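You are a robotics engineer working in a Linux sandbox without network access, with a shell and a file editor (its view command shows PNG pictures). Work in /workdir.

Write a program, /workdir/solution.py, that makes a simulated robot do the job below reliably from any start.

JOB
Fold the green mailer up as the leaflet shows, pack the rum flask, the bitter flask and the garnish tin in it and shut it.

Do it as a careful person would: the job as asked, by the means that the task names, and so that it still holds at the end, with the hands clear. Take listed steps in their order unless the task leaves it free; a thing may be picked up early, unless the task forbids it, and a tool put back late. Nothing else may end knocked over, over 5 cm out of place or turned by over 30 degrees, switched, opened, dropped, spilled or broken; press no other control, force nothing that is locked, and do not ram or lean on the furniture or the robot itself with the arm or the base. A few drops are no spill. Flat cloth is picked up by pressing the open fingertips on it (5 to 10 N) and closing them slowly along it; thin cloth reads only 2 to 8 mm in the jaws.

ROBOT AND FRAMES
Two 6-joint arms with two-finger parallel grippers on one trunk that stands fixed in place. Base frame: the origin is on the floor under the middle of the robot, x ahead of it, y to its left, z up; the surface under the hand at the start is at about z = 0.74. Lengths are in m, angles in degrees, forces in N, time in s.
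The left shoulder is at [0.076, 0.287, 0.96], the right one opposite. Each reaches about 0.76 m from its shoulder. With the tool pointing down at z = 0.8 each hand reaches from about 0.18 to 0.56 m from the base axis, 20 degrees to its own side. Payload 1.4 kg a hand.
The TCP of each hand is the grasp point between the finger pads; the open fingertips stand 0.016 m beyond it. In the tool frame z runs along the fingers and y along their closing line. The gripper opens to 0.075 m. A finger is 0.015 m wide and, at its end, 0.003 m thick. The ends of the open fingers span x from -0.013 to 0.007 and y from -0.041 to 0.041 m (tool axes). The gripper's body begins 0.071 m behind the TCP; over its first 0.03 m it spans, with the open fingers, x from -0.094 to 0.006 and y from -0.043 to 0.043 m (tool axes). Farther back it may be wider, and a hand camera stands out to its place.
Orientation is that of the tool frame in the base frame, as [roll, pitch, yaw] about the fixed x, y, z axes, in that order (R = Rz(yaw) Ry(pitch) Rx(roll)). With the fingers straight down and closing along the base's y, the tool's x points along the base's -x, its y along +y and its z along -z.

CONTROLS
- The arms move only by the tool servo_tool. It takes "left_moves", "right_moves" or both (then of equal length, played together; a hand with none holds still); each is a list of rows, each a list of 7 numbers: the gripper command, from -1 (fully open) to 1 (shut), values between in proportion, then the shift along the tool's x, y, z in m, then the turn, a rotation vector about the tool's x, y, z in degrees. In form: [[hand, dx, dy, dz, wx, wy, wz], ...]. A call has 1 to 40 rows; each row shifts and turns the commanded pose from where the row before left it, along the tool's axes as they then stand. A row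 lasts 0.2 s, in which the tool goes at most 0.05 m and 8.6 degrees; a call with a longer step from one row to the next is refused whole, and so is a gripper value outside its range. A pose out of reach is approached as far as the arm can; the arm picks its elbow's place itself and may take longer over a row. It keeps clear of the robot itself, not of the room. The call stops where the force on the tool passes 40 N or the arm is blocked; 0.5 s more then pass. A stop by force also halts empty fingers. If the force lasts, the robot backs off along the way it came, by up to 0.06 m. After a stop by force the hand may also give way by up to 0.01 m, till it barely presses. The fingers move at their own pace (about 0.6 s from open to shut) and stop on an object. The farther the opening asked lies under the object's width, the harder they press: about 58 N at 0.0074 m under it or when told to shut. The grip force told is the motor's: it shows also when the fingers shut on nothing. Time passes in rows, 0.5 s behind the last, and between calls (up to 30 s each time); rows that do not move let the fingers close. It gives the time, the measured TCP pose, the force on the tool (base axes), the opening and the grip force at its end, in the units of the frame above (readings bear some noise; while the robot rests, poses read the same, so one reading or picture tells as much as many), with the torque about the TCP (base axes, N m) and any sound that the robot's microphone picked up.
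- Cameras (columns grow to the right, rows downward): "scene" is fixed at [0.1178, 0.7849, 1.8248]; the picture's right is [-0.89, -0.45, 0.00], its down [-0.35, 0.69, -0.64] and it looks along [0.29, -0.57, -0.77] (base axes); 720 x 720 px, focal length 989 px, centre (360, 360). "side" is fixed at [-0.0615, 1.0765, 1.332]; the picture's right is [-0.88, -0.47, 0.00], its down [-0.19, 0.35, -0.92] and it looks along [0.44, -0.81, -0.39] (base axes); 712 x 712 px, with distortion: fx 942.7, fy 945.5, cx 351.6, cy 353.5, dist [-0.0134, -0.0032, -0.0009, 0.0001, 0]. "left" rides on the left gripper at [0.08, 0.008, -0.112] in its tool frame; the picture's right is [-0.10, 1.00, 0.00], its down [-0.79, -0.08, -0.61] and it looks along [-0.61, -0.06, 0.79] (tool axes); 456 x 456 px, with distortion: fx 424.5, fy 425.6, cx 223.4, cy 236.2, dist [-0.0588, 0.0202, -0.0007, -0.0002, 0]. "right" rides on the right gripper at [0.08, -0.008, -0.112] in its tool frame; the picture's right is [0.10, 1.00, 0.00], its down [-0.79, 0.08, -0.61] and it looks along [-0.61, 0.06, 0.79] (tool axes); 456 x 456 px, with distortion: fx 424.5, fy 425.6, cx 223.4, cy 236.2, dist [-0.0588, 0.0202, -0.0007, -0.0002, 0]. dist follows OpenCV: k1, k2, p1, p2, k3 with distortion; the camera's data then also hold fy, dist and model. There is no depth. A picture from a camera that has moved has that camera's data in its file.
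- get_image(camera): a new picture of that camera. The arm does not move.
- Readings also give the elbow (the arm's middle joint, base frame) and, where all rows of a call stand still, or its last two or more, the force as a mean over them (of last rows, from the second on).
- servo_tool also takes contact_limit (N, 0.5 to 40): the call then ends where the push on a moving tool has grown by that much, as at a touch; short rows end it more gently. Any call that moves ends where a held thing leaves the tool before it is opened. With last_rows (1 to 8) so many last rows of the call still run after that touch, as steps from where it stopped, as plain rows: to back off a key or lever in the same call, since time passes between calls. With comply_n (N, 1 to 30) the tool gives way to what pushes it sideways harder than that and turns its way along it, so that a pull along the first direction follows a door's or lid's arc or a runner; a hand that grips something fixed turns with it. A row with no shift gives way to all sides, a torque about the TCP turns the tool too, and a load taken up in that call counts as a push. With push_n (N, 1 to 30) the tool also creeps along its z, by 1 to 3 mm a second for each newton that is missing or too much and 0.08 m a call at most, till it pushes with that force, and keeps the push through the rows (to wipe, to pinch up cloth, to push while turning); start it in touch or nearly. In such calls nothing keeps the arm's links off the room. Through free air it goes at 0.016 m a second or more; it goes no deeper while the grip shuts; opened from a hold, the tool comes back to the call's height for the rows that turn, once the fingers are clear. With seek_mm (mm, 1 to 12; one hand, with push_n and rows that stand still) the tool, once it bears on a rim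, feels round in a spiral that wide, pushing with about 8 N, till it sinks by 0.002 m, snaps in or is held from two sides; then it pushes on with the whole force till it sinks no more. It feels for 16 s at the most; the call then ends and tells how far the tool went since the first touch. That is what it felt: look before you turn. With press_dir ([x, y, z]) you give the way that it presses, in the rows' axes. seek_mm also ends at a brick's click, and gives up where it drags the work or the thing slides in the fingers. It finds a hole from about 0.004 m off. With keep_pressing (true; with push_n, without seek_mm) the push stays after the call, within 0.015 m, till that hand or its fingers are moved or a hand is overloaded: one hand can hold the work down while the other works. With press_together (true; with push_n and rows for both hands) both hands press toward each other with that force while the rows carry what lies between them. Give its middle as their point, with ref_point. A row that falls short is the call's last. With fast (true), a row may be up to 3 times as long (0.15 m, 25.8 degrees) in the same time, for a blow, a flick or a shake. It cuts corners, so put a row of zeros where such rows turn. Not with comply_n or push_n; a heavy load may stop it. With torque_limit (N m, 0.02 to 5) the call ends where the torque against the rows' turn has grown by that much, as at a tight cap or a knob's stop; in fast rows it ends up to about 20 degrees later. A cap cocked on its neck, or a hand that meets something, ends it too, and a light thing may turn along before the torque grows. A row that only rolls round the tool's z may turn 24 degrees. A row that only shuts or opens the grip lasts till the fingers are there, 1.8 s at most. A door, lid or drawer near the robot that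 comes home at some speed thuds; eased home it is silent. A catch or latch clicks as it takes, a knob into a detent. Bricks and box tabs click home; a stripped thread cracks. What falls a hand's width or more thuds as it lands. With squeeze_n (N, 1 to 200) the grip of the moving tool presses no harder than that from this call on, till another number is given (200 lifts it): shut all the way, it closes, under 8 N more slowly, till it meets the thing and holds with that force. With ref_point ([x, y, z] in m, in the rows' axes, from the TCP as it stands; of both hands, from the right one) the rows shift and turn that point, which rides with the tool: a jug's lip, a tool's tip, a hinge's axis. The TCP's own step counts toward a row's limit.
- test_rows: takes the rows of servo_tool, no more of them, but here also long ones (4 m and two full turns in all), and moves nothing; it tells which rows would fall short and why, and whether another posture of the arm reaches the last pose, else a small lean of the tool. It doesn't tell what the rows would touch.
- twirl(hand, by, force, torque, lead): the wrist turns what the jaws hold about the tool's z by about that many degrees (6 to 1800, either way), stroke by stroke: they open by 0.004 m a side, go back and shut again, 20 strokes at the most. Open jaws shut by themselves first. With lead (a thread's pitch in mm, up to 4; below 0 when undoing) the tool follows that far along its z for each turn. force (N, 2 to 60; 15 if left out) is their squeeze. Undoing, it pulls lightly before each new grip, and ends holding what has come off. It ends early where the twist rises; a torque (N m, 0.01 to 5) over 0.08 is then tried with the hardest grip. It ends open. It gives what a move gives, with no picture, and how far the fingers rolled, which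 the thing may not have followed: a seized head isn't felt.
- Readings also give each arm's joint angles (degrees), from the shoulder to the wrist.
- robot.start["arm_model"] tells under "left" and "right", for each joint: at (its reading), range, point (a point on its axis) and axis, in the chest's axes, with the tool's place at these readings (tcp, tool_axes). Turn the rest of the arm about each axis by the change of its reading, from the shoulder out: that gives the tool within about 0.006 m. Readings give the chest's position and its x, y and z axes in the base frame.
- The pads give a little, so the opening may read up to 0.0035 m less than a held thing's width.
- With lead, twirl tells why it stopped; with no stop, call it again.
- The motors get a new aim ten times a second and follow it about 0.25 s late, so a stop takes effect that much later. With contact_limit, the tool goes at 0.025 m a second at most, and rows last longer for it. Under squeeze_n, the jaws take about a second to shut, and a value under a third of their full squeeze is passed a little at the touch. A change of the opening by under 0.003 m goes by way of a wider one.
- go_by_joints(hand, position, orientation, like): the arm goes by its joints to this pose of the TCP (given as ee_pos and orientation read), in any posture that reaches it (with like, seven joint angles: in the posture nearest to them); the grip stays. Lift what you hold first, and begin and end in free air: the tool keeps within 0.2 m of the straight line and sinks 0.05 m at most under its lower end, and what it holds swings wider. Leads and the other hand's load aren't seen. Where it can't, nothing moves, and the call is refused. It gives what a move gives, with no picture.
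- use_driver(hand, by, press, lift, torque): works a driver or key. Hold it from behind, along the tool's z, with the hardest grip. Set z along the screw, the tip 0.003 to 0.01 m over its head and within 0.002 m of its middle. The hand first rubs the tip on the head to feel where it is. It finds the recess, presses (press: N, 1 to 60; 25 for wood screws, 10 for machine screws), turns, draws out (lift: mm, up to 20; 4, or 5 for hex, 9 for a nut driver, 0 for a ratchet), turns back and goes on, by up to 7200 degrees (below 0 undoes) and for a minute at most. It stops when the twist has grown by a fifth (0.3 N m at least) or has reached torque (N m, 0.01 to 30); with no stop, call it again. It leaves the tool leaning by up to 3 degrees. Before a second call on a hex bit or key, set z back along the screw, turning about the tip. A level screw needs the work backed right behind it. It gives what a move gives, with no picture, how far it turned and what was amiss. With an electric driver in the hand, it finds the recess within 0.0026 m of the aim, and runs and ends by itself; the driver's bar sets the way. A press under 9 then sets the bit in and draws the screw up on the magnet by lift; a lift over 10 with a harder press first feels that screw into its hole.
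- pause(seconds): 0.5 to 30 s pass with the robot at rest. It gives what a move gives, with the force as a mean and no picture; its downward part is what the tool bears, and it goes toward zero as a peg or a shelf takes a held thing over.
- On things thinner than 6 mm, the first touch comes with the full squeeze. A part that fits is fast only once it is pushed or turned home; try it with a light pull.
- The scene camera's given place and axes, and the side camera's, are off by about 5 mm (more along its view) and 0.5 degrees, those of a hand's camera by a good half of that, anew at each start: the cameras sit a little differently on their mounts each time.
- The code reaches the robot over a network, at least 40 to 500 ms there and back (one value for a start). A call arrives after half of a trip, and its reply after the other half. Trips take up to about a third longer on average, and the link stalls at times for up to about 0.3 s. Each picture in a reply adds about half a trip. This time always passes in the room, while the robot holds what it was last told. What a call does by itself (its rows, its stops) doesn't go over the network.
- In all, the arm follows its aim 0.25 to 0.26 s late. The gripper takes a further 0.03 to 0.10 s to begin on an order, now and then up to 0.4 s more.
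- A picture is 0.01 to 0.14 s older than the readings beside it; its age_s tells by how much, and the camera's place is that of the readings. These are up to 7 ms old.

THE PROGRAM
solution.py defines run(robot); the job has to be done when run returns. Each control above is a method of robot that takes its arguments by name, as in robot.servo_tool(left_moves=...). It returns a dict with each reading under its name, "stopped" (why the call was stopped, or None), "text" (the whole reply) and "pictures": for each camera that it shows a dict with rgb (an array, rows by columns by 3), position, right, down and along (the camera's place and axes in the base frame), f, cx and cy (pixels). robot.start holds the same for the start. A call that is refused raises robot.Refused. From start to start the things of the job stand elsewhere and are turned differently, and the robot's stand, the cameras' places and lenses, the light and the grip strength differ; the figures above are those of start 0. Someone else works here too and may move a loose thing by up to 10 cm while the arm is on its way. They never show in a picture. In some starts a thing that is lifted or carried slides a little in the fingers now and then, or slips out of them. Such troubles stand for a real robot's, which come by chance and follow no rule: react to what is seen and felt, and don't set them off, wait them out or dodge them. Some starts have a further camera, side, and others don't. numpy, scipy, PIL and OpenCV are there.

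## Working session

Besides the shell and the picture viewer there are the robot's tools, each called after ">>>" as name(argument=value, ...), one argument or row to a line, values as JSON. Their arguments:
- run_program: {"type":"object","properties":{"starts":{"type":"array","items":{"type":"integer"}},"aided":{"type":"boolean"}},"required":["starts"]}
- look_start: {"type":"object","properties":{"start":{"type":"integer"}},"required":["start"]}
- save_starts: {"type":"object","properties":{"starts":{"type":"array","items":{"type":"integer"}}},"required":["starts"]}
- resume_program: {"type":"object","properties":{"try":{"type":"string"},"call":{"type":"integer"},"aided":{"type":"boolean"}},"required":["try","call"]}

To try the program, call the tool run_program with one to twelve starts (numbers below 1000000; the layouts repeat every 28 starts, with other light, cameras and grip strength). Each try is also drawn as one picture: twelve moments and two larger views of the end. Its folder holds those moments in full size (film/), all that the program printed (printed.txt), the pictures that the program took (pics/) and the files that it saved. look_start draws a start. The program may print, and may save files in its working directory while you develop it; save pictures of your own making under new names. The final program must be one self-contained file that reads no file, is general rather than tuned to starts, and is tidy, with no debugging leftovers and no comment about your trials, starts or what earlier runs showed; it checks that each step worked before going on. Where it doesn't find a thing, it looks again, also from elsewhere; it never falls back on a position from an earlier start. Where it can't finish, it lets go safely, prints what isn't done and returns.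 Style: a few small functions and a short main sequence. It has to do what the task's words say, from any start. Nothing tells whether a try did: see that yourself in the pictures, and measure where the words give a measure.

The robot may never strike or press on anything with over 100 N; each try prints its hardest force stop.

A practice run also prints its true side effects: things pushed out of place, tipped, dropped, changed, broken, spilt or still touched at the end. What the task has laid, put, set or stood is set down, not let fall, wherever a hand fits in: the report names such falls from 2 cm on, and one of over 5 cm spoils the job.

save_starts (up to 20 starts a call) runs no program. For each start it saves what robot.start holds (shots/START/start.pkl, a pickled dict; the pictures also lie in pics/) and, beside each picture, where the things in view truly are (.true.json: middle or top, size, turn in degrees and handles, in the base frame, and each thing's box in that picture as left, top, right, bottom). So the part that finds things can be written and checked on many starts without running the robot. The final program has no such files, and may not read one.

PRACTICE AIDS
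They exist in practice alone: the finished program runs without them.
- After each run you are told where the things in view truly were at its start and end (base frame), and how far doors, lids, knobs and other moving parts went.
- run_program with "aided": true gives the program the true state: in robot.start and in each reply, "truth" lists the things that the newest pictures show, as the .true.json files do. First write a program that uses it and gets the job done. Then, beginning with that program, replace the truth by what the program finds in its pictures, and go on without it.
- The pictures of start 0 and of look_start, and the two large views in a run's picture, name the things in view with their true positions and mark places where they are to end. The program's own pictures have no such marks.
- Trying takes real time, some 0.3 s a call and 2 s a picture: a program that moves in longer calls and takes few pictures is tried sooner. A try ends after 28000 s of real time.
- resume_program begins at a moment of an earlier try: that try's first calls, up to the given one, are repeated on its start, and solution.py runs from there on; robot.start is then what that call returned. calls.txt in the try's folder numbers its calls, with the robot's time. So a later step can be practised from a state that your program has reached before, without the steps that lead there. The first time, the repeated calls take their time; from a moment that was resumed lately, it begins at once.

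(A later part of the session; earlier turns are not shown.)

```bash
cd /workdir; cat dev/kin.py dev/vision.py dev/aid.py dev/dry.py dev/lk.py
```

```text
import cv2
import numpy as np
from numpy.linalg import inv, norm
from scipy.spatial.transform import Rotation

SIDE = {"left": 1.0, "right": -1.0}
LOW = np.array([-148, -88, 2, -88, 2, -118.0])
HIGH = np.array([173, 118, 175, 88, 178, 118.0])


def unit(v):
    v = np.asarray(v, float)
    return v / np.linalg.norm(v)


def rot(axis, deg):
    return cv2.Rodrigues(unit(axis) * np.radians(deg))[0]


def frame(p=(0, 0, 0), R=None):
    T = np.eye(4)
    T[:3, 3] = p
    if R is not None:
        T[:3, :3] = R
    return T


def apply(T, P):
    return np.asarray(P, float) @ T[:3, :3].T + T[:3, 3]


def axes(z, x):
    z = unit(z)
    x = unit(np.asarray(x, float) - z * np.dot(z, x))
    return np.column_stack([x, np.cross(z, x), z])


def nudge(x):
    """A small motion from a turn (degrees) and a shift (mm)."""
    return frame(x[3:6] / 1000, cv2.Rodrigues(np.radians(x[:3]))[0])


def turn_of(R):
    return np.degrees(cv2.Rodrigues(np.ascontiguousarray(R))[0].ravel())


X, Y, Z = np.eye(3)


def joints(hand, T):
    """Joint angles (degrees) that put the hand at pose T; the elbow is overstretched where it is too far."""
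    s = SIDE[hand]
    R = T[:3, :3]
    w = T[:3, 3] - R @ [0.044, 0, 0.1663] - [0.06, 0.3 * s, 0.96]
    q1 = np.arctan2(w[1], w[0])
    R = rot(Z, -np.degrees(q1)) @ R
    z = R[:, 2]
    q5 = np.arcsin(np.clip(z[1], -1, 1))
    pitch = np.arctan2(-z[0], -z[2])
    r = np.hypot(w[0], w[1]) - 0.02 + 0.074 * np.sin(pitch)
    h = w[2] + 0.074 * np.cos(pitch)
    a, b, d = 0.264, np.hypot(0.245, 0.06), np.hypot(r, h)
    over, d = max(0.0, d - a - b + 1e-6), np.clip(d, 0.05, a + b - 1e-6)
    q2 = np.arctan2(r, h) - np.arccos((a * a + d * d - b * b) / (2 * a * d))
    q3 = np.pi - np.arccos((a * a + b * b - d * d) / (2 * a * b)) + np.arctan2(0.06, 0.245) - 10 * over
    q4 = pitch - q2 - q3 + np.pi
    M = (rot(Y, np.degrees(pitch)) @ rot(X, np.degrees(q5))).T @ R
    q6 = np.arctan2(-M[1, 0], -M[0, 0])
    q = np.degrees([-s * q1, q2, q3, q4, s * q5, s * q6])
    q[4] += 90
    return q


def margin(hand, T):
    """Degrees left to the nearest joint limit at pose T (negative: out of reach)."""
    q = joints(hand, T)
    return float(min((q - LOW).min(), (HIGH - q).min(), (q[2] - 20) / 2))


def chain(hand, q):
    """Frames of the six joints and of the TCP at joint angles q."""
    s = SIDE[hand]
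    steps = [((0.06, 0.3 * s, 0.96), Z, -s * q[0]), ((0.02, 0, 0), Y, q[1]), ((0, 0, 0.264), Y, q[2] - 90),
             ((0.245, 0, 0.06), Y, q[3] - 90), ((0, 0, -0.074), X, s * (q[4] - 90)), ((0, 0, 0), Z, s * q[5])]
    T, out = np.eye(4), []
    for p, a, deg in steps:
        T = T @ frame(p, rot(a, deg))
        out.append(T)
    return out + [T @ frame((-0.044, 0, -0.1663), np.diag([-1.0, 1, -1]))]


def forward(hand, q):
    return chain(hand, q)[-1]


def jacobian(hand, q, point):
    """How a point of the hand (base frame) moves and turns with each joint, per radian."""
    s = SIDE[hand]
    columns = []
    for F, axis in zip(chain(hand, q), (-s * Z, Y, Y, Y, s * X, s * Z)):
        a = F[:3, :3] @ axis
        columns.append(np.r_[np.cross(a, point - F[:3, 3]), a])
    return np.array(columns).T


def flex(hand, q):
    """Degrees by which the hand's weight bends each joint beyond its reading."""
    return jacobian(hand, q, apply(chain(hand, q)[5], (0, 0, -0.038)))[2] * [0, -1.0, -0.8, -7.7, -13.4, 0]


def gap(A, B):
    """The turn (degrees) and shift (mm) from frame A to frame B, in A's axes."""
    D = inv(A) @ B
    return np.r_[turn_of(D[:3, :3]), D[:3, 3] * 1000]
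from scipy.optimize import least_squares
from core import *

View = namedtuple("View", "rgb green clear K pose noise")


def dense(outline, spacing=4.0):
    corners = np.c_[outline, np.zeros(len(outline))]
    return np.vstack([np.linspace(a, b, 1 + int(np.linalg.norm(b - a) / spacing), endpoint=False)
                      for a, b in zip(corners, np.roll(corners, -1, 0))])


RIMS = {name: dense(panel[3]) for name, panel in PANELS.items()}
CUTS = np.cumsum([len(rim) for rim in RIMS.values()])[:-1]


def camera_pose(picture):
    return frame(picture["position"], axes(picture["along"], picture["right"]))


def project(K, pose, points):
    p = (points - pose[:3, 3]) @ pose[:3, :3]
    return np.clip(p[:, :2] / np.maximum(p[:, 2:], 0.01) @ K[:2, :2] + K[:2, 2], -8000, 8000)


def masked(view, parts):
    """The view with whatever these convex parts of the robot hide masked out."""
    mask = np.ones_like(view.clear)
    for part in parts:
        if ((part - view.pose[:3, 3]) @ view.pose[:3, 2]).min() > 0.02:
            cv2.fillConvexPoly(mask, cv2.convexHull(project(view.K, view.pose, part).astype(np.int32)), 0)
    return view._replace(clear=view.clear * cv2.erode(mask, np.ones((7, 7), np.uint8)))


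def make_view(picture, pose, parts, noise):
    """An undistorted picture, with how green each pixel is and where no part of the robot hides the table."""
    K = np.array([[picture["f"], 0, picture["cx"] - 0.5], [0, picture.get("fy") or picture["f"], picture["cy"] - 0.5], Z])
    dist = np.zeros(5) if picture.get("dist") is None else np.array(picture["dist"], float)
    rgb = cv2.undistort(np.ascontiguousarray(picture["rgb"], np.uint8), K, dist)
    clear = cv2.undistort(np.full(rgb.shape[:2], 255, np.uint8), K, dist) // 255
    clear = cv2.erode(clear, np.ones((7, 7), np.uint8), borderValue=0)
    colour = np.log(cv2.GaussianBlur(rgb.astype(np.float32), (0, 0), 0.7) + 6)
    return masked(View(rgb, np.clip((colour[..., 1] - colour[..., 0] - 0.08) / 0.14, 0, 1), clear, K, pose, noise), parts)


def rims(B, folds):
    """Points along all panels' outlines, and each one's offset to a face of its panel."""
    frames = panel_frames(folds)
    points = np.vstack([apply(frames[name], rim) for name, rim in RIMS.items()])
    faces = np.vstack([np.tile(frames[name][:3, 2] * CARD / 2, (len(rim), 1)) for name, rim in RIMS.items()])
    return apply(B, points / 1000), faces @ B[:3, :3].T / 1000


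def drawn(shape, pixels):
    mask = np.zeros(shape, np.uint8)
    for outline in np.split(pixels, CUTS):
        cv2.fillPoly(mask, [np.round(outline * 8).astype(np.int32)], 1, shift=3)
    return mask.astype(np.float32)


def cover(views, B, folds):
    """The area (cm2, as the cameras face it) of green within the mailer's silhouette, less that of anything else."""
    points = rims(B, folds)[0]
    return sum((drawn(v.green.shape, project(v.K, v.pose, points)) * (2 * v.green - 1) * v.clear).sum()
               * (100 * norm(v.pose[:3, 3] - B[:3, 3]) / v.K[0, 0]) ** 2 for v in views)


def edge_gaps(view, pixels, reach):
    """The outline points on the mailer's silhouette, their outward normals, and how far out the green really ends."""
    tangent = np.vstack([np.roll(p, -1, 0) - np.roll(p, 1, 0) for p in np.split(pixels, CUTS)])
    normal = tangent[:, ::-1] * (1, -1) / (np.linalg.norm(tangent, axis=1, keepdims=True) + 1e-9)
    mask = drawn(view.green.shape, pixels)

    def sample(image, steps):
        spots = (pixels[:, None] + normal[:, None] * steps[:, None]).astype(np.float32)
        return cv2.remap(image, spots, None, cv2.INTER_LINEAR)
    outward = sample(cv2.morphologyEx(mask, cv2.MORPH_CLOSE, np.ones((7, 7))), np.array([-2.0, 2.0])) @ (1, -1)
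    steps = np.arange(-reach, reach + 1.0)
    clear = sample(view.clear.astype(np.float32), steps) > 0.99
    used = np.flatnonzero((abs(outward) > 0.9) & clear[:, reach - 3:reach + 4].all(1))
    gaps = (sample(view.green - mask, steps) * clear).sum(1) + 0.5
    return used, (normal * np.sign(outward)[:, None])[used], gaps[used]


def in_sight(view, outline):
    """How many points of the mailer's silhouette the view shows."""
    return len(edge_gaps(view, project(view.K, view.pose, outline), 3)[0])


Fit = namedtuple("Fit", "B folds poses spread share count information")


def fit(views, B, folds, slack, reaches):
    """Moves the mailer, its folds and the cameras till its silhouette lies on the green's edge in all views.

    slack is how far off each may be: {"place": mm, "yaw": degrees, fold: degrees}."""
    names = [name for name in slack if name in PANELS]
    n = 3 + len(names)
    prior = np.r_[[slack["place"]] * 2, slack["yaw"], [slack[name] for name in names],
                  np.ravel([[v.noise[0]] * 3 + [v.noise[1]] * 3 + [0.5] for v in views])]
    mailer = lambda x: (B @ nudge(np.array([0, 0, x[2], x[0], x[1], 0])),
                        {**folds, **{name: folds[name] + d for name, d in zip(names, x[3:])}})

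    def pixels(view, shape, y):
        (points, faces), pose = shape, view.pose @ nudge(y)
        near = np.sign(((view.pose[:3, 3] - points) * faces).sum(1, keepdims=True))
        return project(view.K, pose, points + near * faces)
    x = np.zeros(len(prior))
    for reach in reaches:
        shape, shapes = rims(*mailer(x)), [rims(*mailer(x + d)) for d in np.eye(len(x))[:n] * 0.01]
        information, pull, errors = np.diag(prior ** -2.0), -x / prior ** 2, []
        for i, view in enumerate(views):
            own = np.arange(7) + n + 7 * i
            now = pixels(view, shape, x[own])
            used, normal, gaps = edge_gaps(view, now, reach)
            moved = [pixels(view, s, x[own]) for s in shapes] + [pixels(view, shape, x[own] + d) for d in np.eye(7)[:6] * 0.01]
            J = np.zeros((len(used), len(x)))
            J[:, np.r_[:n, own]] = np.array([((p - now)[used] * normal).sum(1) * 100 for p in moved] + [np.ones(len(used))]).T
            error = gaps - x[own[6]]
            weight = 1 / (1 + (3 * error / reach) ** 2) ** (2 if reach < 6 else 1) / max(4.0, reach)
            information, pull = information + J.T * weight @ J, pull + J.T * weight @ error
            errors += list(abs(error))
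        x = x + np.linalg.solve(information, pull)
    spread = dict(zip(["x", "y", "yaw"] + names, np.sqrt(np.diag(np.linalg.inv(information)))))
    poses = [view.pose @ nudge(y) for view, y in zip(views, x[n:].reshape(-1, 7))]
    return Fit(*mailer(x), poses, spread, np.mean(np.array(errors + [9]) < 1.5), len(errors), information[n:n + 6, n:n + 6])


def top_view(view, image, centre, half, cell):
    """The image laid out on the level plane through centre: rows run along y, columns along x, `half` cells each way."""
    x, y = np.meshgrid(*[np.arange(-half, half + 1) * cell] * 2)
    pixels = project(view.K, view.pose, centre + np.c_[x.ravel(), y.ravel(), np.zeros(x.size)])
    return cv2.remap(image, pixels.reshape(*x.shape, 2).astype(np.float32), None, cv2.INTER_LINEAR)


def search(view, B, folds, turn, half=130, cell=0.005):
    """Where on the table, within `turn` degrees of B, the mailer's silhouette covers the green best."""
    seen = top_view(view, (2 * view.green - 1) * view.clear, B[:3, 3], half, cell)
    eye, found = view.pose[:3, 3], []
    for yaw in np.arange(-turn, turn + 1, 4):
        turned = B @ frame(R=rot(Z, yaw))
        rays = rims(turned, folds)[0] - eye
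        shadow = eye + rays * (TABLE - eye[2]) / rays[:, 2:]
        score = cv2.filter2D(seen, -1, drawn((161, 161), (shadow - B[:3, 3])[:, :2] / cell + 80), borderType=cv2.BORDER_CONSTANT)
        _, best, _, spot = cv2.minMaxLoc(score)
        found.append((best, frame([*(np.array(spot) - half) * cell, 0]) @ turned))
    return max(found, key=lambda f: f[0])[1]
from eyes import *
import eyes,goods,pickle,os,glob,sys
import warnings;warnings.simplefilter('ignore')
np.set_printoptions(suppress=True,linewidth=200)
NAMES={'front':'front wall','back':'back wall','lid':'lid','flap':'tuck flap'}
for s in('left ','right '): NAMES.update({s+'front ear':s+'front ear',s+'back ear':s+'back ear',s+'wing':s+'lid wing',s+'outer':s+'outer wall',s+'top':s+'wall top',s+'inner':s+'inner wall'})
def dry(r): return type(r).__name__=='Dry'
def things(truth): return {t['name']:t for t in truth or []}
def true_folds(truth):
    t=things(truth); return {k:t['green mailer '+v]['now'] for k,v in NAMES.items() if 'green mailer '+v in t}
def true_box(truth,full=False):
    t=things(truth);f=true_folds(truth);F=panel_frames(f);P=[];Q=[];
    if len([n for n in f if PANELS[n][0]=='base'])+('green mailer' in t)<2: return None
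    if 'green mailer' in t: P.append([0,0,1.4]);Q.append(t['green mailer']['centre'])
    for n in f:
        par,pt,out,poly=PANELS[n];p=par
        while p!='base' and p in f: p=PANELS[p][0]
        if p!='base': continue
        poly=np.array(poly);P.append(apply(F[n],[*(poly.min(0)+poly.max(0))/2,0]));Q.append(t['green mailer '+NAMES[n]]['centre'])
    full=full and len(P)>3 and np.linalg.svd(P-np.mean(P,0))[1][1]>25
    P=np.array(P)/1000;Q=np.array(Q);p,q=P-P.mean(0),Q-Q.mean(0)
    if full:
        R=Rotation.align_vectors(q,p)[0].as_matrix();return frame(Q.mean(0)-R@P.mean(0),R)
    R=rot(Z,np.degrees(np.arctan2((p[:,0]*q[:,1]-p[:,1]*q[:,0]).sum(),(p[:,:2]*q[:,:2]).sum())))
    return frame([*(Q.mean(0)-R@P.mean(0))[:2],TABLE],R)
def short(n): return n.replace('left ','l').replace('right ','r').replace(' ear','E').replace('front','fr').replace('back','bk')
def nums(v,k=0): return ' '.join(('%.*f'%(k,x)).replace('-0','0') if round(x,k)==0 else '%.*f'%(k,x) for x in v)
def truth_of(A): return getattr(A.robot,'truth',None)
def log(*a):
    with open('log.txt','a') as g: print(*a,file=g)
def where():
    f,o=sys._getframe(),[]
    while f:
        if os.path.basename(f.f_code.co_filename) in('hold.py','fold.py','pack.py','solution.py','exp.py','main.py') and f.f_code.co_name not in('run','persist','confirm','<lambda>','go'): o.append('%s:%d'%(f.f_code.co_name,f.f_lineno))
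        f=f.f_back
    return '' if not o else '<'.join(o[:2]) if o[0].split(':')[0] in('hover','pin','unpin','reach_behind_lid') else o[0]
def states(f):
    out=[]
    with open(f,'rb') as g:
        try:
            while True: out.append(pickle.load(g))
        except EOFError: return out
def recall(run,call,start='*'):
    return [v for v in states(glob.glob('/workdir/runs/%03d_start%s/state.pkl'%(run,start))[0]) if v['calls']<=call][-1]|{'calls':call}
class Logged:
    def __init__(s,robot): s.r=robot;s.start=robot.start;s.Refused=robot.Refused;s.truth=robot.start.get('truth');s.told={};s.fresh={}
    def __getattr__(s,n):
        def f(**k):
            A=s.A
            with open('state.pkl','ab') as g: pickle.dump({k:v for k,v in A.__dict__.items() if k not in('robot','last','lens','seen')}|{'truth':s.truth,'next':n,'where':where(),'last':{k:v for k,v in A.last.items() if k not in('pictures','truth')}},g)
            r=getattr(s.r,n)(**k);A.calls+=1
            if n!='get_image': s.fresh={}
            s.fresh.update(things(r.get('truth')));s.truth=list(s.fresh.values())
            if n=='servo_tool' and hasattr(A,'W'): A.last=r;s.rep([h for h in SIDE if h+'_moves' in k],r)
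            return r
        return f
    def rep(s,hands,r):
        A=s.A;B=A.B;T=true_box(s.truth,True);o=['#%d'%A.calls,where()]
        for h in hands: o.append('%s[%s]e[%s]F[%s]w%.1f'%(h[0],nums(A.tip(h,B)),nums(A.tip(h,B)-apply(inv(B)@A.spot[h].pose,TIP)*1000),nums(B[:3,:3].T@r[h+'_wrist_force']),A.width(h)))
        for n,v in true_folds(s.truth).items():
            if abs(v-s.told.get(n,0))>1.5: s.told[n]=v;o.append('%s=%.0f'%(short(n),v))
        if T is not None:
            D=gap(B,A.W@T)
            if abs(D[3:]).max()>2.5 or abs(D[:3]).max()>1.5: o.append('box[%s|%s]'%(nums(D[3:]),nums(D[:3])))
        o+=[l[:170].upper() for l in r['text'].split('\n') if 'heard' in l or 'short by' in l]+[r['stopped'] or '']
        log(*o)
def watch(A,fix):
    plain=Bench.look
    def look(A,*loose):
        want=dict(A.folds);plain(A,*loose);tr=truth_of(A);T=true_box(tr);f=true_folds(tr);S=A.seen
        o=['  look',where(),'v%d n%d sh%.2f'%(len(S.poses),S.count,S.share)]
        if T is not None:
            D=gap(A.W@T,A.B)[[3,4,2]];o.append('err[%s]'%nums(D,1))
            if fix and(abs(D)>(4,4,2)).any(): A.B=A.W@T;o.append('FIXB')
        for n in want:
            if n in loose or abs(f.get(n,want[n])-want[n])>4:
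                o.append('%s%s:%.0f>%.0f(%.0f)/%s'%('' if n in loose else '!',short(n),want[n],S.folds[n],S.spread.get(n,0),'%.0f'%f[n] if n in f else '?'))
                if fix and n in f and abs(f[n]-A.folds[n])>6: A.folds[n]=f[n];o.append('FIX')
        log(*o)
    Bench.look=look
def setup(robot,resume=None,fix=False):
    if dry(robot): return robot.arms()
    L=Logged(robot);A=Bench.__new__(Bench);eyes.print=goods.print=log
    if resume:
        t=robot.start.get('clock') or robot.start['taken'];p=robot.start['left_ee_pos']
        st=min((v|{'file':f} for f in glob.glob('/workdir/runs/%03d_start*/state.pkl'%resume) for v in states(f)[::-1]),key=lambda v:abs(v['last']['clock']-t)*.0001+norm(np.subtract(v['last']['left_ee_pos'],p))+norm(np.subtract(v['last']['right_ee_pos'],robot.start['right_ee_pos'])))
        ff=st.pop('file');A.__dict__.update(st);A.robot=L;A.last=robot.start;log('resume at',st['calls'],st['where'])
        import viz;P=viz.start(0)['pictures'];A.lens={h:make_view(P[h],A.mount[h],hand_parts(np.eye(4),75),None) for h in SIDE};L.A=A
        P=viz.start(int(ff[ff.index('start')+5:].split('/')[0])%28)['pictures'];A.lens['scene']=make_view(P['scene'],A.scene,[],None)
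    else:
        A.__init__(L);A.calls=0;L.A=A;calibrate(A);T=true_box(truth_of(A));A.W=np.eye(4) if T is None else A.B@inv(T);log('world',gap(np.eye(4),A.W).round(1),A.last['clock'])
        A.jaws('left',75,0)
    watch(A,fix);return A

def drive(robot,resume=None,fix=False,stop=99,stage=None,before=None):
    import main,pack,hold
    main.print=lambda *a:(print(*a),log(*a))
    A=setup(robot,resume,fix)
    if not resume: A.stage=1
    if stage is not None: A.stage=stage
    if before: before(A)
    try:
        while A.stage<min(stop,len(main.JOBS)):
            A.last=A.robot.pause(seconds=.5);log('== stage',A.stage,main.JOBS[A.stage][0],'call',A.calls,'t %.0f'%A.last['clock'])
            main.persist(A,*main.JOBS[A.stage]);A.stage+=1
    except Trouble as e: main.print('TROUBLE',A.stage,e)
    A.last=A.robot.pause(seconds=.5);log('== end',A.stage,'call',A.calls);return A
"""Kinematic stand-in: python3 dev/dry.py starts... ; reports the least slack per source line."""
import sys;sys.path[:0]=['/workdir/dev','/workdir']
from srch import *
import shape,viz,eyes,hold,fold,pack as packm,main,aid
from main import *
def cloud_of(name,I): w=GOODS[name].width/2000;return apply(middle(name,I),box((-w,w),(-.044,.044),(0,.02),.005))
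class Dry:
    class Refused(Exception): pass
    def __init__(s,start=26,full=True,lim=3):
        st=viz.start(start);t=viz.truth(start);m=t['green mailer'];s.B0=frame([*m['centre'][:2],.74],rot(Z,m['yaw']));s.lim=lim
        s.items={n:frame((*t[n]['centre'][:2],.75),rot(Z,t[n]['yaw']))@frame(-Y*GOODS[n].cap/2000) for n in GOODS if n in t}
        s.T={h:frame(st[h+'_ee_pos'],Rotation.from_euler('xyz',st[h+'_orientation'],degrees=True).as_matrix()) for h in SIDE};s.w={'left':75,'right':75}
        s.t,s.worst,s.n,s.full,s.out,s.held=0,{},0,full,{},0;s.start=s.reply()|{'pictures':st['pictures']}
    def reply(s):
        r={'stopped':None,'text':'click','clock':s.t}
        for h in SIDE: r.update({h+'_ee_pos':s.T[h][:3,3],h+'_orientation':Rotation.from_matrix(s.T[h][:3,:3]).as_euler('xyz',degrees=True),h+'_gripper_width':max(s.w[h],2.5,s.held*(h=='right'))/1000,h+'_finger_force':0,h+'_wrist_force':np.zeros(3)})
        return r
    def low(s,k,v): s.worst[k]=min(s.worst.get(k,1e9),v)
    def pause(s,seconds): s.t+=seconds;return s.reply()
    def servo_tool(s,left_moves=None,right_moves=None,**o):
        M={h:m for h,m in(('left',left_moves),('right',right_moves)) if m};n=len(list(M.values())[0]);s.t+=n*.2+.6;s.n+=1;s.worst={}
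        f=sys._getframe();travel=False
        while f: travel|=f.f_code.co_name=='travel';f=f.f_back
        W=aid.where();full=s.full==2 or s.full and(travel or W.split(':')[0] in('pinch','let_go','stow','stand_back','reach_behind_lid'))
        Bi=np.linalg.inv(s.A.B);F=panel_frames(s.A.folds);trees={k:cKDTree(apply(F[k],PP[k]),balanced_tree=False,compact_nodes=False) for k in PANELS} if full else {}
        G=[cloud_of(k,I) for k,I in s.items.items() if k not in s.A.packed];G=cKDTree(np.vstack(G)) if G and W.split(':')[0] not in('fetch','pull') and not s.held else None
        for i in range(n):
            for h,m in M.items():
                r=m[i];s.T[h]=s.T[h]@frame(r[1:4],Rotation.from_rotvec(r[4:],degrees=True).as_matrix());s.w[h]=(1-r[0])*37.5
                assert norm(r[1:4])<=.05 and norm(r[4:])<=8.6
                s.low(h[0]+'joint',margin(h,s.T[h])+2.6)
            if i%2==0 or i==n-1:
                C={h:cloud(h,s.A.from_aim(h,s.T[h]),s.w[h]) for h in SIDE};P={h:np.vstack(list(C[h].values())) for h in SIDE}
                s.low('hands',cKDTree(P['left'],balanced_tree=False,compact_nodes=False).query(P['right'],distance_upper_bound=.05)[0].min()*1000-15)
                for h in M:
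                    s.low(h[0]+'trunk',trunk(np.vstack([apply(s.T[h],shape.BODY[h]),links(h,joints(h,s.T[h]))[:330]]))-20)
                    b=apply(Bi,np.vstack([v for k,v in C[h].items() if k not in('tip','fing') or travel]))*1000;s.low(h[0]+'table',b[:,2].min()-3)
                    if G: s.low(h[0]+'goods',G.query(P[h],distance_upper_bound=.03)[0].min()*1000-8)
                    s.low(h[0]+'far',(.69-P[h][:,0].max())*1000 if h=='left' else 99)
                    for k,t in trees.items(): s.low(h[0]+'/'+aid.short(k),t.query(b,distance_upper_bound=20)[0].min()-4)
        s.low('ease',5-s.ease);s.ease=0
        bad=' '.join('%s:%.0f'%kv for kv in s.worst.items() if kv[1]<s.lim)
        if bad: s.out.setdefault(W+('T' if travel else ''),[]).append(bad)
        return s.reply()
def dry_run(start,full=True,first=0,last=99,jitter=None,lim=3,talk=False):
    R=Dry(start,full,lim);A=R.A=Bench(R);A.B=R.B0;to=A.to_aim;notes=[]
    def to2(h,T,load=None):
        U=to(h,T);R.ease=max(getattr(R,'ease',0),norm(gap(T,A.from_aim(h,U))[:3]));return U
    A.to_aim=to2
    A.look=lambda *a:None
    def loc(A,names): A.goods={n:R.items[n] for n in names if n in R.items};A.packed+=[n for n in names if n not in R.items and len(names)<3]
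    packm.locate=loc
    def closely(A,name): R.held=GOODS[name].width-1;return A.goods[name]
    packm.look_closely=closely
    def stow2(A,name): stow(A,name);R.held=0
    def pull2(A,name):
        pull(A,name);I=middle(name,R.items[name]);d=(apply(A.spot['right'].pose,TIP)-I[:3,3])*(1,1,0);u=I[:3,0]*np.sign(I[:3,0]@(I[:3,3]-SHOULDER));d=u*(d@u-(GOODS[name].width/2+10)/1000);R.items[name]=frame(d)@R.items[name];notes.append('pull %s %.0f'%(name[0],norm(d)*1000))
    def pinch2(A,h,f): notes.append('%s%d/%d/%d'%(h.hand[0],h.x,h.side,h.camera)) if abs(h.x)<40 else 0;pinch(A,h,f)
    def let2(A):
        let_go(A)
        if jitter is not None and any(np.allclose(A.B,G) for G in(BACK_PLACE,LAST_PLACE,side_place(A,1),side_place(A,-1))): A.B=A.B@nudge(np.array([0,0,jitter[2],jitter[0],jitter[1],0.]))
    packm.stow,packm.pull,hold.pinch,hold.let_go=stow2,pull2,pinch2,let2
    park(A,'right');park(A,'left');R.out={};loc(A,GOODS)
    try:
        for job in JOBS[2:last]:
            if job[1] is packm.pack: A.packed+=[n for n in GOODS if n not in R.items]
            ok=job[1](A,*job[2:])
            if not ok: notes.append('NOT OK '+job[0])
    except Trouble as e: notes.append('TROUBLE %s %s'%(job[0],e))
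    return R,notes
if __name__=='__main__':
    seen=set()
    for s in map(int,sys.argv[1:]):
        R,notes=dry_run(s);print('==',s,R.n,'calls %.0f s'%R.t,*notes)
        for k,v in R.out.items():
            if (k,str(v)) not in seen: print('  ',k,' | '.join(v))
            seen.add((k,str(v)))
"""Overlay of logged looks: lk.py run start call..."""
from rp import *
from vt import show,sheet
def looks(run,start):
    S,sh=shots(run,start);out=[]
    for st,f,tr in sh:
        if f.endswith('scene.png'): out.append([])
        if out: out[-1].append((st,f,tr))
    return S,out
def outline(v,B,folds,col=(0,255,255),size=400,crop=True):
    im=v.rgb[...,::-1].copy();im[v.clear==0]=im[v.clear==0]*.7+(40,0,40);u=project(v.K,v.pose,rims(B,folds)[0]);k=2;im=cv2.resize(im,None,fx=k,fy=k)
    for p in u[::2]: cv2.circle(im,tuple(np.round(p*k+.5).astype(int)),1,col,-1)
    if im.shape[0]>1000 and crop:
        c=np.clip(((u.min(0)+u.max(0))/2*k).astype(int),380,1440-380);im=im[c[1]-380:c[1]+380,c[0]-380:c[0]+380]
    return cv2.resize(im,(size,size),interpolation=cv2.INTER_AREA)
if __name__=='__main__':
    S,L=looks(int(sys.argv[1]),int(sys.argv[2]));ims=[]
    for c in map(int,sys.argv[3:]):
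        l=min(L,key=lambda l:abs(l[0][0]['calls']+1-c));after=next(s for s in S if s['calls']>l[-1][0]['calls'])
        row=[outline(view(st,f),after['B'],after['folds'],size=480) for st,f,_ in l];ims+=row+[row[0]*0]*(3-len(row))
    sheet(ims,3)
```

```bash
cd /workdir; awk '/== stage 5/,/== stage 7/' runs/063_start1/log.txt | cut -c1-230 | head -70; echo; awk '/== stage 5/,/== stage 8/' runs/063_start26/log.txt | cut -c1-230 | head -70
```

```text
== stage 5 stand the back wall up call 169 t 374
#170 pinch:92 l[-36 -86 72]e[-1 1 0]F[-6 3 0]w53.9 
  look pinch:93 v3 n455 sh0.86 err[1.3 0.8 0.4] fr:43>43(2)/45
#174 pinch:96 l[-33 -87 47]e[2 0 0]F[0 0 1]w53.9 
#175 pinch:97 l[-34 -88 19]e[1 0 2]F[0 0 2]w53.9 
#176 pinch:98 l[-35 -88 19]e[0 0 1]F[-2 1 1]w35.4 
#177 pinch:100 l[-34 -77 24]e[1 5 -4]F[2 -2 0]w28.4 fr=52 bk=56 box[-2 3 1|-1 0 0] stopped in row 9 (left hand): the held thing left the tool; the commanded pose is now the measured one
#178 pinch:100 l[-35 -76 23]e[0 6 -4]F[-4 3 2]w19.7 fr=61 
#179 pinch:101 l[-35 -56 34]e[0 2 -5]F[1 -2 0]w3.4 fr=83 bk=53 box[-4 2 3|-3 0 0] 
#180 pinch:102 l[-35 -55 34]e[0 3 -4]F[3 -1 1]w2.1 fr=85 box[-4 2 3|-3 0 0] 
#181 pinch:106 l[-36 -56 32]e[-1 1 -2]F[-2 1 2]w2.1 box[-4 3 2|-3 0 1] 
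  look pinch:107 v3 n419 sh0.85 err[2.1 0.2 0.2] !bk:57>51(1)/53
#185 bring:156 l[-36 -57 32]e[-1 3 0]F[0 -1 2]w2.1 box[-5 2 2|-3 0 1] 
#186 let_go:115 l[-36 -85 16]e[0 -1 0]F[-1 -1 1]w55.9 fr=50 bk=51 box[-6 3 0|0 0 0] 
#187 let_go:116 l[-37 -84 79]e[-1 -1 -2]F[1 1 -2]w55.9 box[-6 3 0|0 0 0] 
  look let_go:118 v3 n579 sh0.94 err[0.6 -0.8 0.2] fr:48>50(1)/50 !bk:57>52(1)/51 FIX
#191 overbend_back:93 l[-267 -348 181]e[2 -2 -3]F[-3 0 0]w75.2 
  look overbend_back:94 v3 n829 sh0.96 err[0.1 2.6 -0.1] fr:50>51(1)/50 bk:51>50(1)/? lid:2>1(2)/? flap:-1>-6(4)/?
#195 overbend_back:95 l[-170 7 58]e[0 -3 -2]F[4 -6 2]w0.0 box[0 -3 0|0 0 0] 
#196 pin:174<overbend_back:96 l[-155 8 14]e[0 -2 0]F[2 -4 2]w0.0 box[0 -3 0|0 0 0] 
#197 pin:175<overbend_back:96 l[-154 9 4]e[1 -1 4]F[-2 2 7]w0.0 box[0 -3 -1|0 0 0] 
#198 pin:176<overbend_back:96 l[-156 9 -1]e[-1 -1 -3]F[0 0 18]w0.0 box[0 -3 -1|0 0 0] 
#199 reach_behind_lid:84<overbend_back:97 r[203 151 97]e[0 1 0]F[1 -5 1]w0.1 box[0 -3 -1|0 0 0] 
#200 reach_behind_lid:85<overbend_back:97 r[101 154 82]e[1 0 0]F[5 -5 2]w0.1 bk=54 rwing=2 box[0 -3 1|0 0 0] 
#201 overbend_back:98 r[98 -28 92]e[-2 3 1]F[-4 7 0]w0.1 lid=4 rwing=4 box[0 -3 0|0 0 0] 
#202 overbend_back:99 r[70 12 58]e[-2 3 6]F[-4 7 0]w0.1 bk=130 rwing=1 box[0 -3 0|0 0 0] 
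#203 overbend_back:100 r[71 2 27]e[-1 7 -7]F[3 0 20]w0.1 bk=148 lbkE=-25 rbkE=-25 box[0 -3 0|-2 0 0] 
#205 overbend_back:103 r[73 85 63]e[1 0 -2]F[-3 3 -1]w0.1 bk=95 lid=2 lbkE=-34 rbkE=-32 box[0 -3 0|0 0 0] 
#206 overbend_back:104 r[182 92 72]e[0 2 -3]F[2 -3 -1]w0.1 rbkE=-30 box[0 -3 0|0 0 0] 
#207 unpin:180<overbend_back:105 l[-153 8 4]e[2 -2 2]F[-5 6 4]w0.0 box[0 -3 0|0 0 0] 
#208 unpin:181<overbend_back:105 l[-153 7 47]e[2 -3 -1]F[-5 7 -2]w0.0 box[0 -3 0|0 0 0] 
#209 overbend_back:106 l[-266 -352 184]e[2 -1 0]F[-1 1 1]w74.8 box[0 -3 0|0 0 0] 
#210 overbend_back:106 r[565 -117 188]e[-2 1 2]F[0 3 1]w75.2 box[1 -3 1|1 0 0] 
  look overbend_back:107 v3 n907 sh0.95 err[-0.9 2.4 0.0] fr:51>51(1)/50 bk:86>94(1)/? lid:1>2(1)/? flap:-6>-1(1)/? lbkE:-30>-33(2)/? rbkE:-30>-29(1)/?
== stage 6 fold the right back ear in call 214 t 499
#215 pinch:92 l[-44 -88 80]e[1 -3 2]F[3 -4 0]w46.7 
  look pinch:93 v3 n625 sh0.93 err[-0.8 -1.4 0.4] fr:51>50(1)/50
#219 pinch:96 l[-45 -87 53]e[0 -1 0]F[-1 3 -1]w46.7 
#220 pinch:97 l[-44 -87 24]e[1 -2 1]F[0 -1 0]w46.7 
#221 pinch:98 l[-44 -85 25]e[1 1 2]F[0 0 -2]w30.1 stopped in row 4 (left hand): the held thing left the tool; the commanded pose is now the measured one
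#222 pinch:98 l[-45 -86 24]e[0 -1 1]F[1 -2 5]w27.2 
#223 pinch:100 l[-44 -80 26]e[1 2 -1]F[0 0 9]w20.0 fr=60 
#224 pinch:101 l[-47 -63 34]e[-2 -5 -4]F[-1 3 -1]w3.9 fr=84 bk=90 box[-5 -2 1|-2 0 1] stopped in row 9 (left hand): the held thing left the tool; the commanded pose is now the measured one
#225 pinch:101 l[-47 -61 34]e[-2 -3 -4]F[0 -3 2]w3.2 bk=86 box[-4 -1 3|-3 0 1] 
#226 pinch:102 l[-48 -61 35]e[-3 -3 -3]F[0 0 1]w1.9 fr=87 box[-4 -3 3|-3 0 0] 
#227 pinch:106 l[-48 -62 30]e[-3 -4 -5]F[-1 3 0]w1.9 fr=88 box[-4 -3 1|0 1 0] 
  look pinch:107 v3 n538 sh0.93 err[-0.1 0.4 0.3] !bk:94>88(1)/86 FIX
#231 fold_ear:121 r[152 89 82]e[-1 -1 -1]F[5 -10 2]w0.0 
#232 fold_ear:122 r[124 90 13]e[0 0 0]F[3 -5 2]w0.0 rbkE=-28 
#233 fold_ear:123 r[52 52 17]e[-1 0 1]F[4 -1 2]w0.0 bk=82 rbkE=3 
#234 fold_ear:125 r[113 20 18]e[0 1 1]F[-3 3 -1]w0.0 
#235 fold_ear:126 r[138 19 87]e[0 0 -1]F[-2 2 -2]w0.0 
#236 fold_ear:127 r[570 -121 184]e[2 -2 -1]F[-1 1 1]w74.8 
  look fold_ear:128 v3 n531 sh0.96 err[1.0 1.1 0.2] bk:86>82(1)/82 lid:2>-0(1)/0 rbkE:90>3(1)/?
#240 fold_ear:121 r[167 71 81]e[1 -2 -3]F[2 -1 0]w0.1 
#241 fold_ear:122 r[138 72 10]e[2 -1 -3]F[5 -8 2]w0.1 
#242 fold_ear:123 r[54 52 17]e[1 -1 1]F[4 -2 2]w0.1 
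#243 fold_ear:125 r[113 20 22]e[0 0 2]F[2 -3 1]w0.1 
#244 fold_ear:126 r[139 20 90]e[0 0 -1]F[-5 4 -2]w0.1 
#245 fold_ear:127 r[568 -119 185]e[0 -1 0]F[-1 0 0]w75.0 
  look fold_ear:128 v3 n550 sh0.97 err[0.8 1.1 0.2] bk:82>82(1)/82 lid:-0>-1(1)/0 rbkE:90>3(1)/?
#249 fold_ear:121 r[166 73 81]e[0 0 -2]F[4 -7 1]w0.0 
#250 fold_ear:122 r[137 73 15]e[1 0 1]F[3 -4 1]w0.0 
#251 fold_ear:123 r[54 51 17]e[1 -2 1]F[4 -2 1]w0.0 
#252 fold_ear:125 r[115 19 23]e[2 -1 3]F[-3 4 -3]w0.0 
#253 fold_ear:126 r[139 20 89]e[0 0 -1]F[-3 3 -3]w0.0 
#254 fold_ear:127 r[568 -119 185]e[0 -2 0]F[2 3 1]w74.8 
  look fold_ear:128 v3 n539 sh0.97 err[0.4 1.1 0.3] bk:82>82(1)/82 lid:-1>-1(1)/0 rbkE:90>3(1)/?
#258 fold_ear:121 r[163 72 82]e[-3 -1 -1]F[-3 4 0]w0.0 
#259 fold_ear:122 r[137 71 13]e[1 -2 0]F[4 -8 2]w0.0 

== stage 5 stand the back wall up call 227 t 476
#228 pinch:92 l[-36 -87 74]e[-1 -1 -1]F[-4 2 0]w56.7 
  look pinch:93 v3 n484 sh0.81 err[1.8 1.1 0.1] fr:46>46(2)/48
#232 pinch:96 l[-34 -88 50]e[1 -1 1]F[-3 1 2]w52.1 
#233 pinch:97 l[-36 -88 20]e[-1 -1 1]F[-1 0 1]w52.1 
#234 pinch:98 l[-35 -88 19]e[0 -1 0]F[0 0 1]w31.9 
#235 pinch:100 l[-35 -77 22]e[0 4 -6]F[0 -1 0]w21.5 fr=58 bk=56 stopped in row 8 (left hand): the held thing left the tool; the commanded pose is now the measured one
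#236 pinch:100 l[-35 -77 24]e[0 4 -4]F[3 -2 0]w18.9 fr=62 
#237 pinch:101 l[-34 -57 33]e[1 1 -5]F[1 1 2]w3.8 fr=82 bk=52 box[-1 3 3|-4 0 0] stopped in row 9 (left hand): the held thing left the tool; the commanded pose is now the measured one
#238 pinch:101 l[-34 -57 34]e[1 1 -5]F[3 -2 1]w3.5 box[-1 3 3|-4 0 0] 
#239 pinch:102 l[-34 -57 34]e[1 1 -5]F[3 1 1]w3.5 box[-1 3 3|-4 0 0] 
#240 pinch:106 l[-34 -57 32]e[1 1 -1]F[0 0 1]w2.0 fr=84 box[-1 2 3|-3 0 0] 
  look pinch:107 v3 n401 sh0.80 err[0.5 -0.2 -0.2] !fr:88>86(1)/84 !bk:57>50(1)/52
#244 bring:156 l[-34 -56 34]e[0 5 2]F[0 -1 1]w2.0 fr=82 box[0 0 4|-4 0 1] 
#245 let_go:115 l[-35 -84 19]e[-1 0 1]F[0 -1 1]w54.1 fr=48 
#246 let_go:116 l[-35 -85 82]e[-1 0 0]F[0 -1 -2]w54.1 
  look let_go:118 v3 n484 sh0.83 err[-0.9 2.6 0.0] fr:48>49(1)/48 !bk:57>53(1)/51 FIX
#250 overbend_back:93 l[-290 -217 184]e[0 0 0]F[0 -1 -1]w75.1 
  look overbend_back:94 v3 n928 sh0.92 err[2.1 2.0 0.0] fr:49>49(0)/48 bk:51>50(1)/? lid:1>1(2)/? flap:-1>-1(2)/?
#254 overbend_back:95 l[-170 9 61]e[0 -1 1]F[3 -4 0]w0.0 
#255 pin:174<overbend_back:96 l[-156 11 15]e[-1 1 1]F[1 0 1]w0.0 
#256 pin:175<overbend_back:96 l[-155 10 4]e[0 0 4]F[0 -2 3]w0.0 
#257 pin:176<overbend_back:96 l[-157 10 0]e[-2 0 -3]F[-3 3 18]w0.0 
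#258 reach_behind_lid:84<overbend_back:97 r[203 150 97]e[1 0 0]F[2 -7 1]w0.1 box[-2 -3 -1|0 0 0] 
#259 reach_behind_lid:85<overbend_back:97 r[101 153 83]e[1 -1 1]F[5 -8 2]w0.1 
#260 overbend_back:98 r[100 -29 91]e[0 2 0]F[-4 5 0]w0.1 rwing=3 
#261 overbend_back:99 r[69 11 57]e[-3 2 5]F[4 -5 1]w0.1 bk=133 lid=3 rwing=2 box[-2 -3 0|0 0 0] 
#262 overbend_back:100 r[69 2 30]e[-3 7 -4]F[0 1 20]w0.1 bk=148 lbkE=-26 rbkE=-26 box[-2 -3 0|0 0 0] 
#264 overbend_back:103 r[73 84 65]e[1 -1 -1]F[6 -9 2]w0.1 bk=95 lbkE=-33 rbkE=-31 box[-2 -3 0|0 0 0] 
#265 overbend_back:104 r[182 90 75]e[0 0 -1]F[-3 5 -2]w0.1 box[-2 -3 0|0 0 0] 
#266 unpin:180<overbend_back:105 l[-155 10 4]e[0 0 2]F[-4 3 1]w0.0 box[-2 -3 0|0 0 0] 
#267 unpin:181<overbend_back:105 l[-155 10 47]e[0 0 -1]F[0 1 -2]w0.0 box[-2 -3 0|0 0 0] 
#268 overbend_back:106 l[-293 -216 184]e[0 0 0]F[-1 0 0]w75.1 
#269 overbend_back:106 r[502 -110 185]e[-1 0 -1]F[0 0 1]w74.8 
  look overbend_back:107 v3 n966 sh0.89 err[1.8 1.3 -0.4] fr:49>48(0)/48 bk:86>93(1)/? lid:1>4(1)/2 flap:-1>-1(1)/-2 lbkE:-30>-46(4)/-33 FIX rbkE:-30>-32(1)/?
== stage 6 fold the right back ear in call 273 t 596
#274 pinch:92 l[-45 -86 76]e[0 0 0]F[0 1 1]w49.0 
  look pinch:93 v3 n682 sh0.86 err[-2.6 2.1 -0.2] fr:48>48(1)/48
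#278 pinch:96 l[-45 -86 53]e[0 0 1]F[1 -3 2]w49.0 
#279 pinch:97 l[-45 -86 21]e[0 0 0]F[0 0 0]w49.0 
#280 pinch:98 l[-45 -86 21]e[0 0 0]F[0 -1 -1]w28.6 box[2 -3 0|0 0 1] 
#281 pinch:100 l[-46 -78 24]e[-1 4 -3]F[0 -3 1]w21.9 fr=61 box[2 -4 0|0 0 0] 
#282 pinch:101 l[-49 -59 35]e[-4 -1 -3]F[1 0 1]w3.8 fr=83 bk=88 lid=1 box[-1 -3 3|-3 0 0] stopped in row 9 (left hand): the held thing left the tool; the commanded pose is now the measured one
#283 pinch:101 l[-48 -58 36]e[-3 0 -3]F[0 0 0]w3.9 box[-1 -3 3|-3 0 0] stopped in row 1 (left hand): the held thing left the tool; the commanded pose is now the measured one
#284 pinch:101 l[-48 -56 36]e[-3 2 -3]F[-1 0 0]w3.5 bk=85 box[0 0 4|-4 0 0] stopped in row 2 (left hand): the held thing left the tool; the commanded pose is now the measured one
#285 pinch:101 l[-49 -57 35]e[-4 1 -3]F[0 -1 2]w3.6 box[0 0 4|-4 0 0] 
#286 pinch:102 l[-49 -57 35]e[-4 1 -3]F[0 -1 1]w3.6 box[0 0 4|-4 0 0] 
#287 pinch:106 l[-49 -58 31]e[-4 -1 -4]F[0 2 0]w3.7 box[0 0 2|-2 0 0] 
  look pinch:107 v3 n645 sh0.85 err[-2.8 1.2 0.0] !fr:88>88(1)/83 !bk:93>84(1)/85 FIX
#291 fold_ear:121 r[152 93 82]e[0 1 -1]F[4 -9 1]w0.2 box[2 -3 2|-2 0 0] 
#292 fold_ear:122 r[122 91 13]e[0 -1 1]F[5 -9 3]w0.2 rbkE=-29 box[2 -3 2|-2 0 0] 
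#293 fold_ear:123 r[56 51 14]e[3 -1 -2]F[3 -2 1]w0.2 bk=81 rbkE=172 
#294 fold_ear:125 r[114 20 19]e[1 0 1]F[3 -4 2]w0.2 rbkE=95 
#295 fold_ear:126 r[137 20 88]e[-1 1 -1]F[-4 4 -2]w0.2 
#296 fold_ear:127 r[509 -115 185]e[-1 0 0]F[0 -1 -1]w75.2 box[0 -1 1|-2 0 1] 
  look fold_ear:128 v3 n615 sh0.76 err[-0.9 1.3 -0.1] !fr:88>88(1)/83 bk:85>80(1)/81 lid:4>0(1)/0 rbkE:90>98(4)/95
== stage 7 fold the right front ear in call 300 t 655
#301 fold_ear:121 r[167 -73 85]e[1 -1 0]F[2 -2 0]w0.0 box[1 -3 1|-2 0 0] 
#302 fold_ear:122 r[136 -73 14]e[0 -1 -1]F[3 -2 1]w0.0 box[1 -3 1|-2 0 0] 
#303 fold_ear:123 r[54 -48 14]e[1 3 -1]F[-1 3 -1]w0.0 fr=86 rfrE=162 box[0 -9 1|-2 0 -1] 
#304 fold_ear:125 r[114 -19 15]e[0 -1 -1]F[-3 3 -2]w0.0 rfrE=89 box[0 -9 1|-1 0 -1] 
#305 fold_ear:126 r[139 -19 85]e[0 -1 -1]F[-3 2 -3]w0.0 box[0 -9 1|-1 0 -1] 
#306 fold_ear:127 r[509 -123 185]e[0 -1 -1]F[0 2 0]w75.0 box[0 -9 1|-1 0 -1] 
  look fold_ear:128 v3 n590 sh0.90 err[-1.1 1.8 -0.2] bk:80>80(1)/81 lid:0>0(1)/0 rfrE:90>90(12)/89
== stage 8 straighten the back wall call 310 t 687
```

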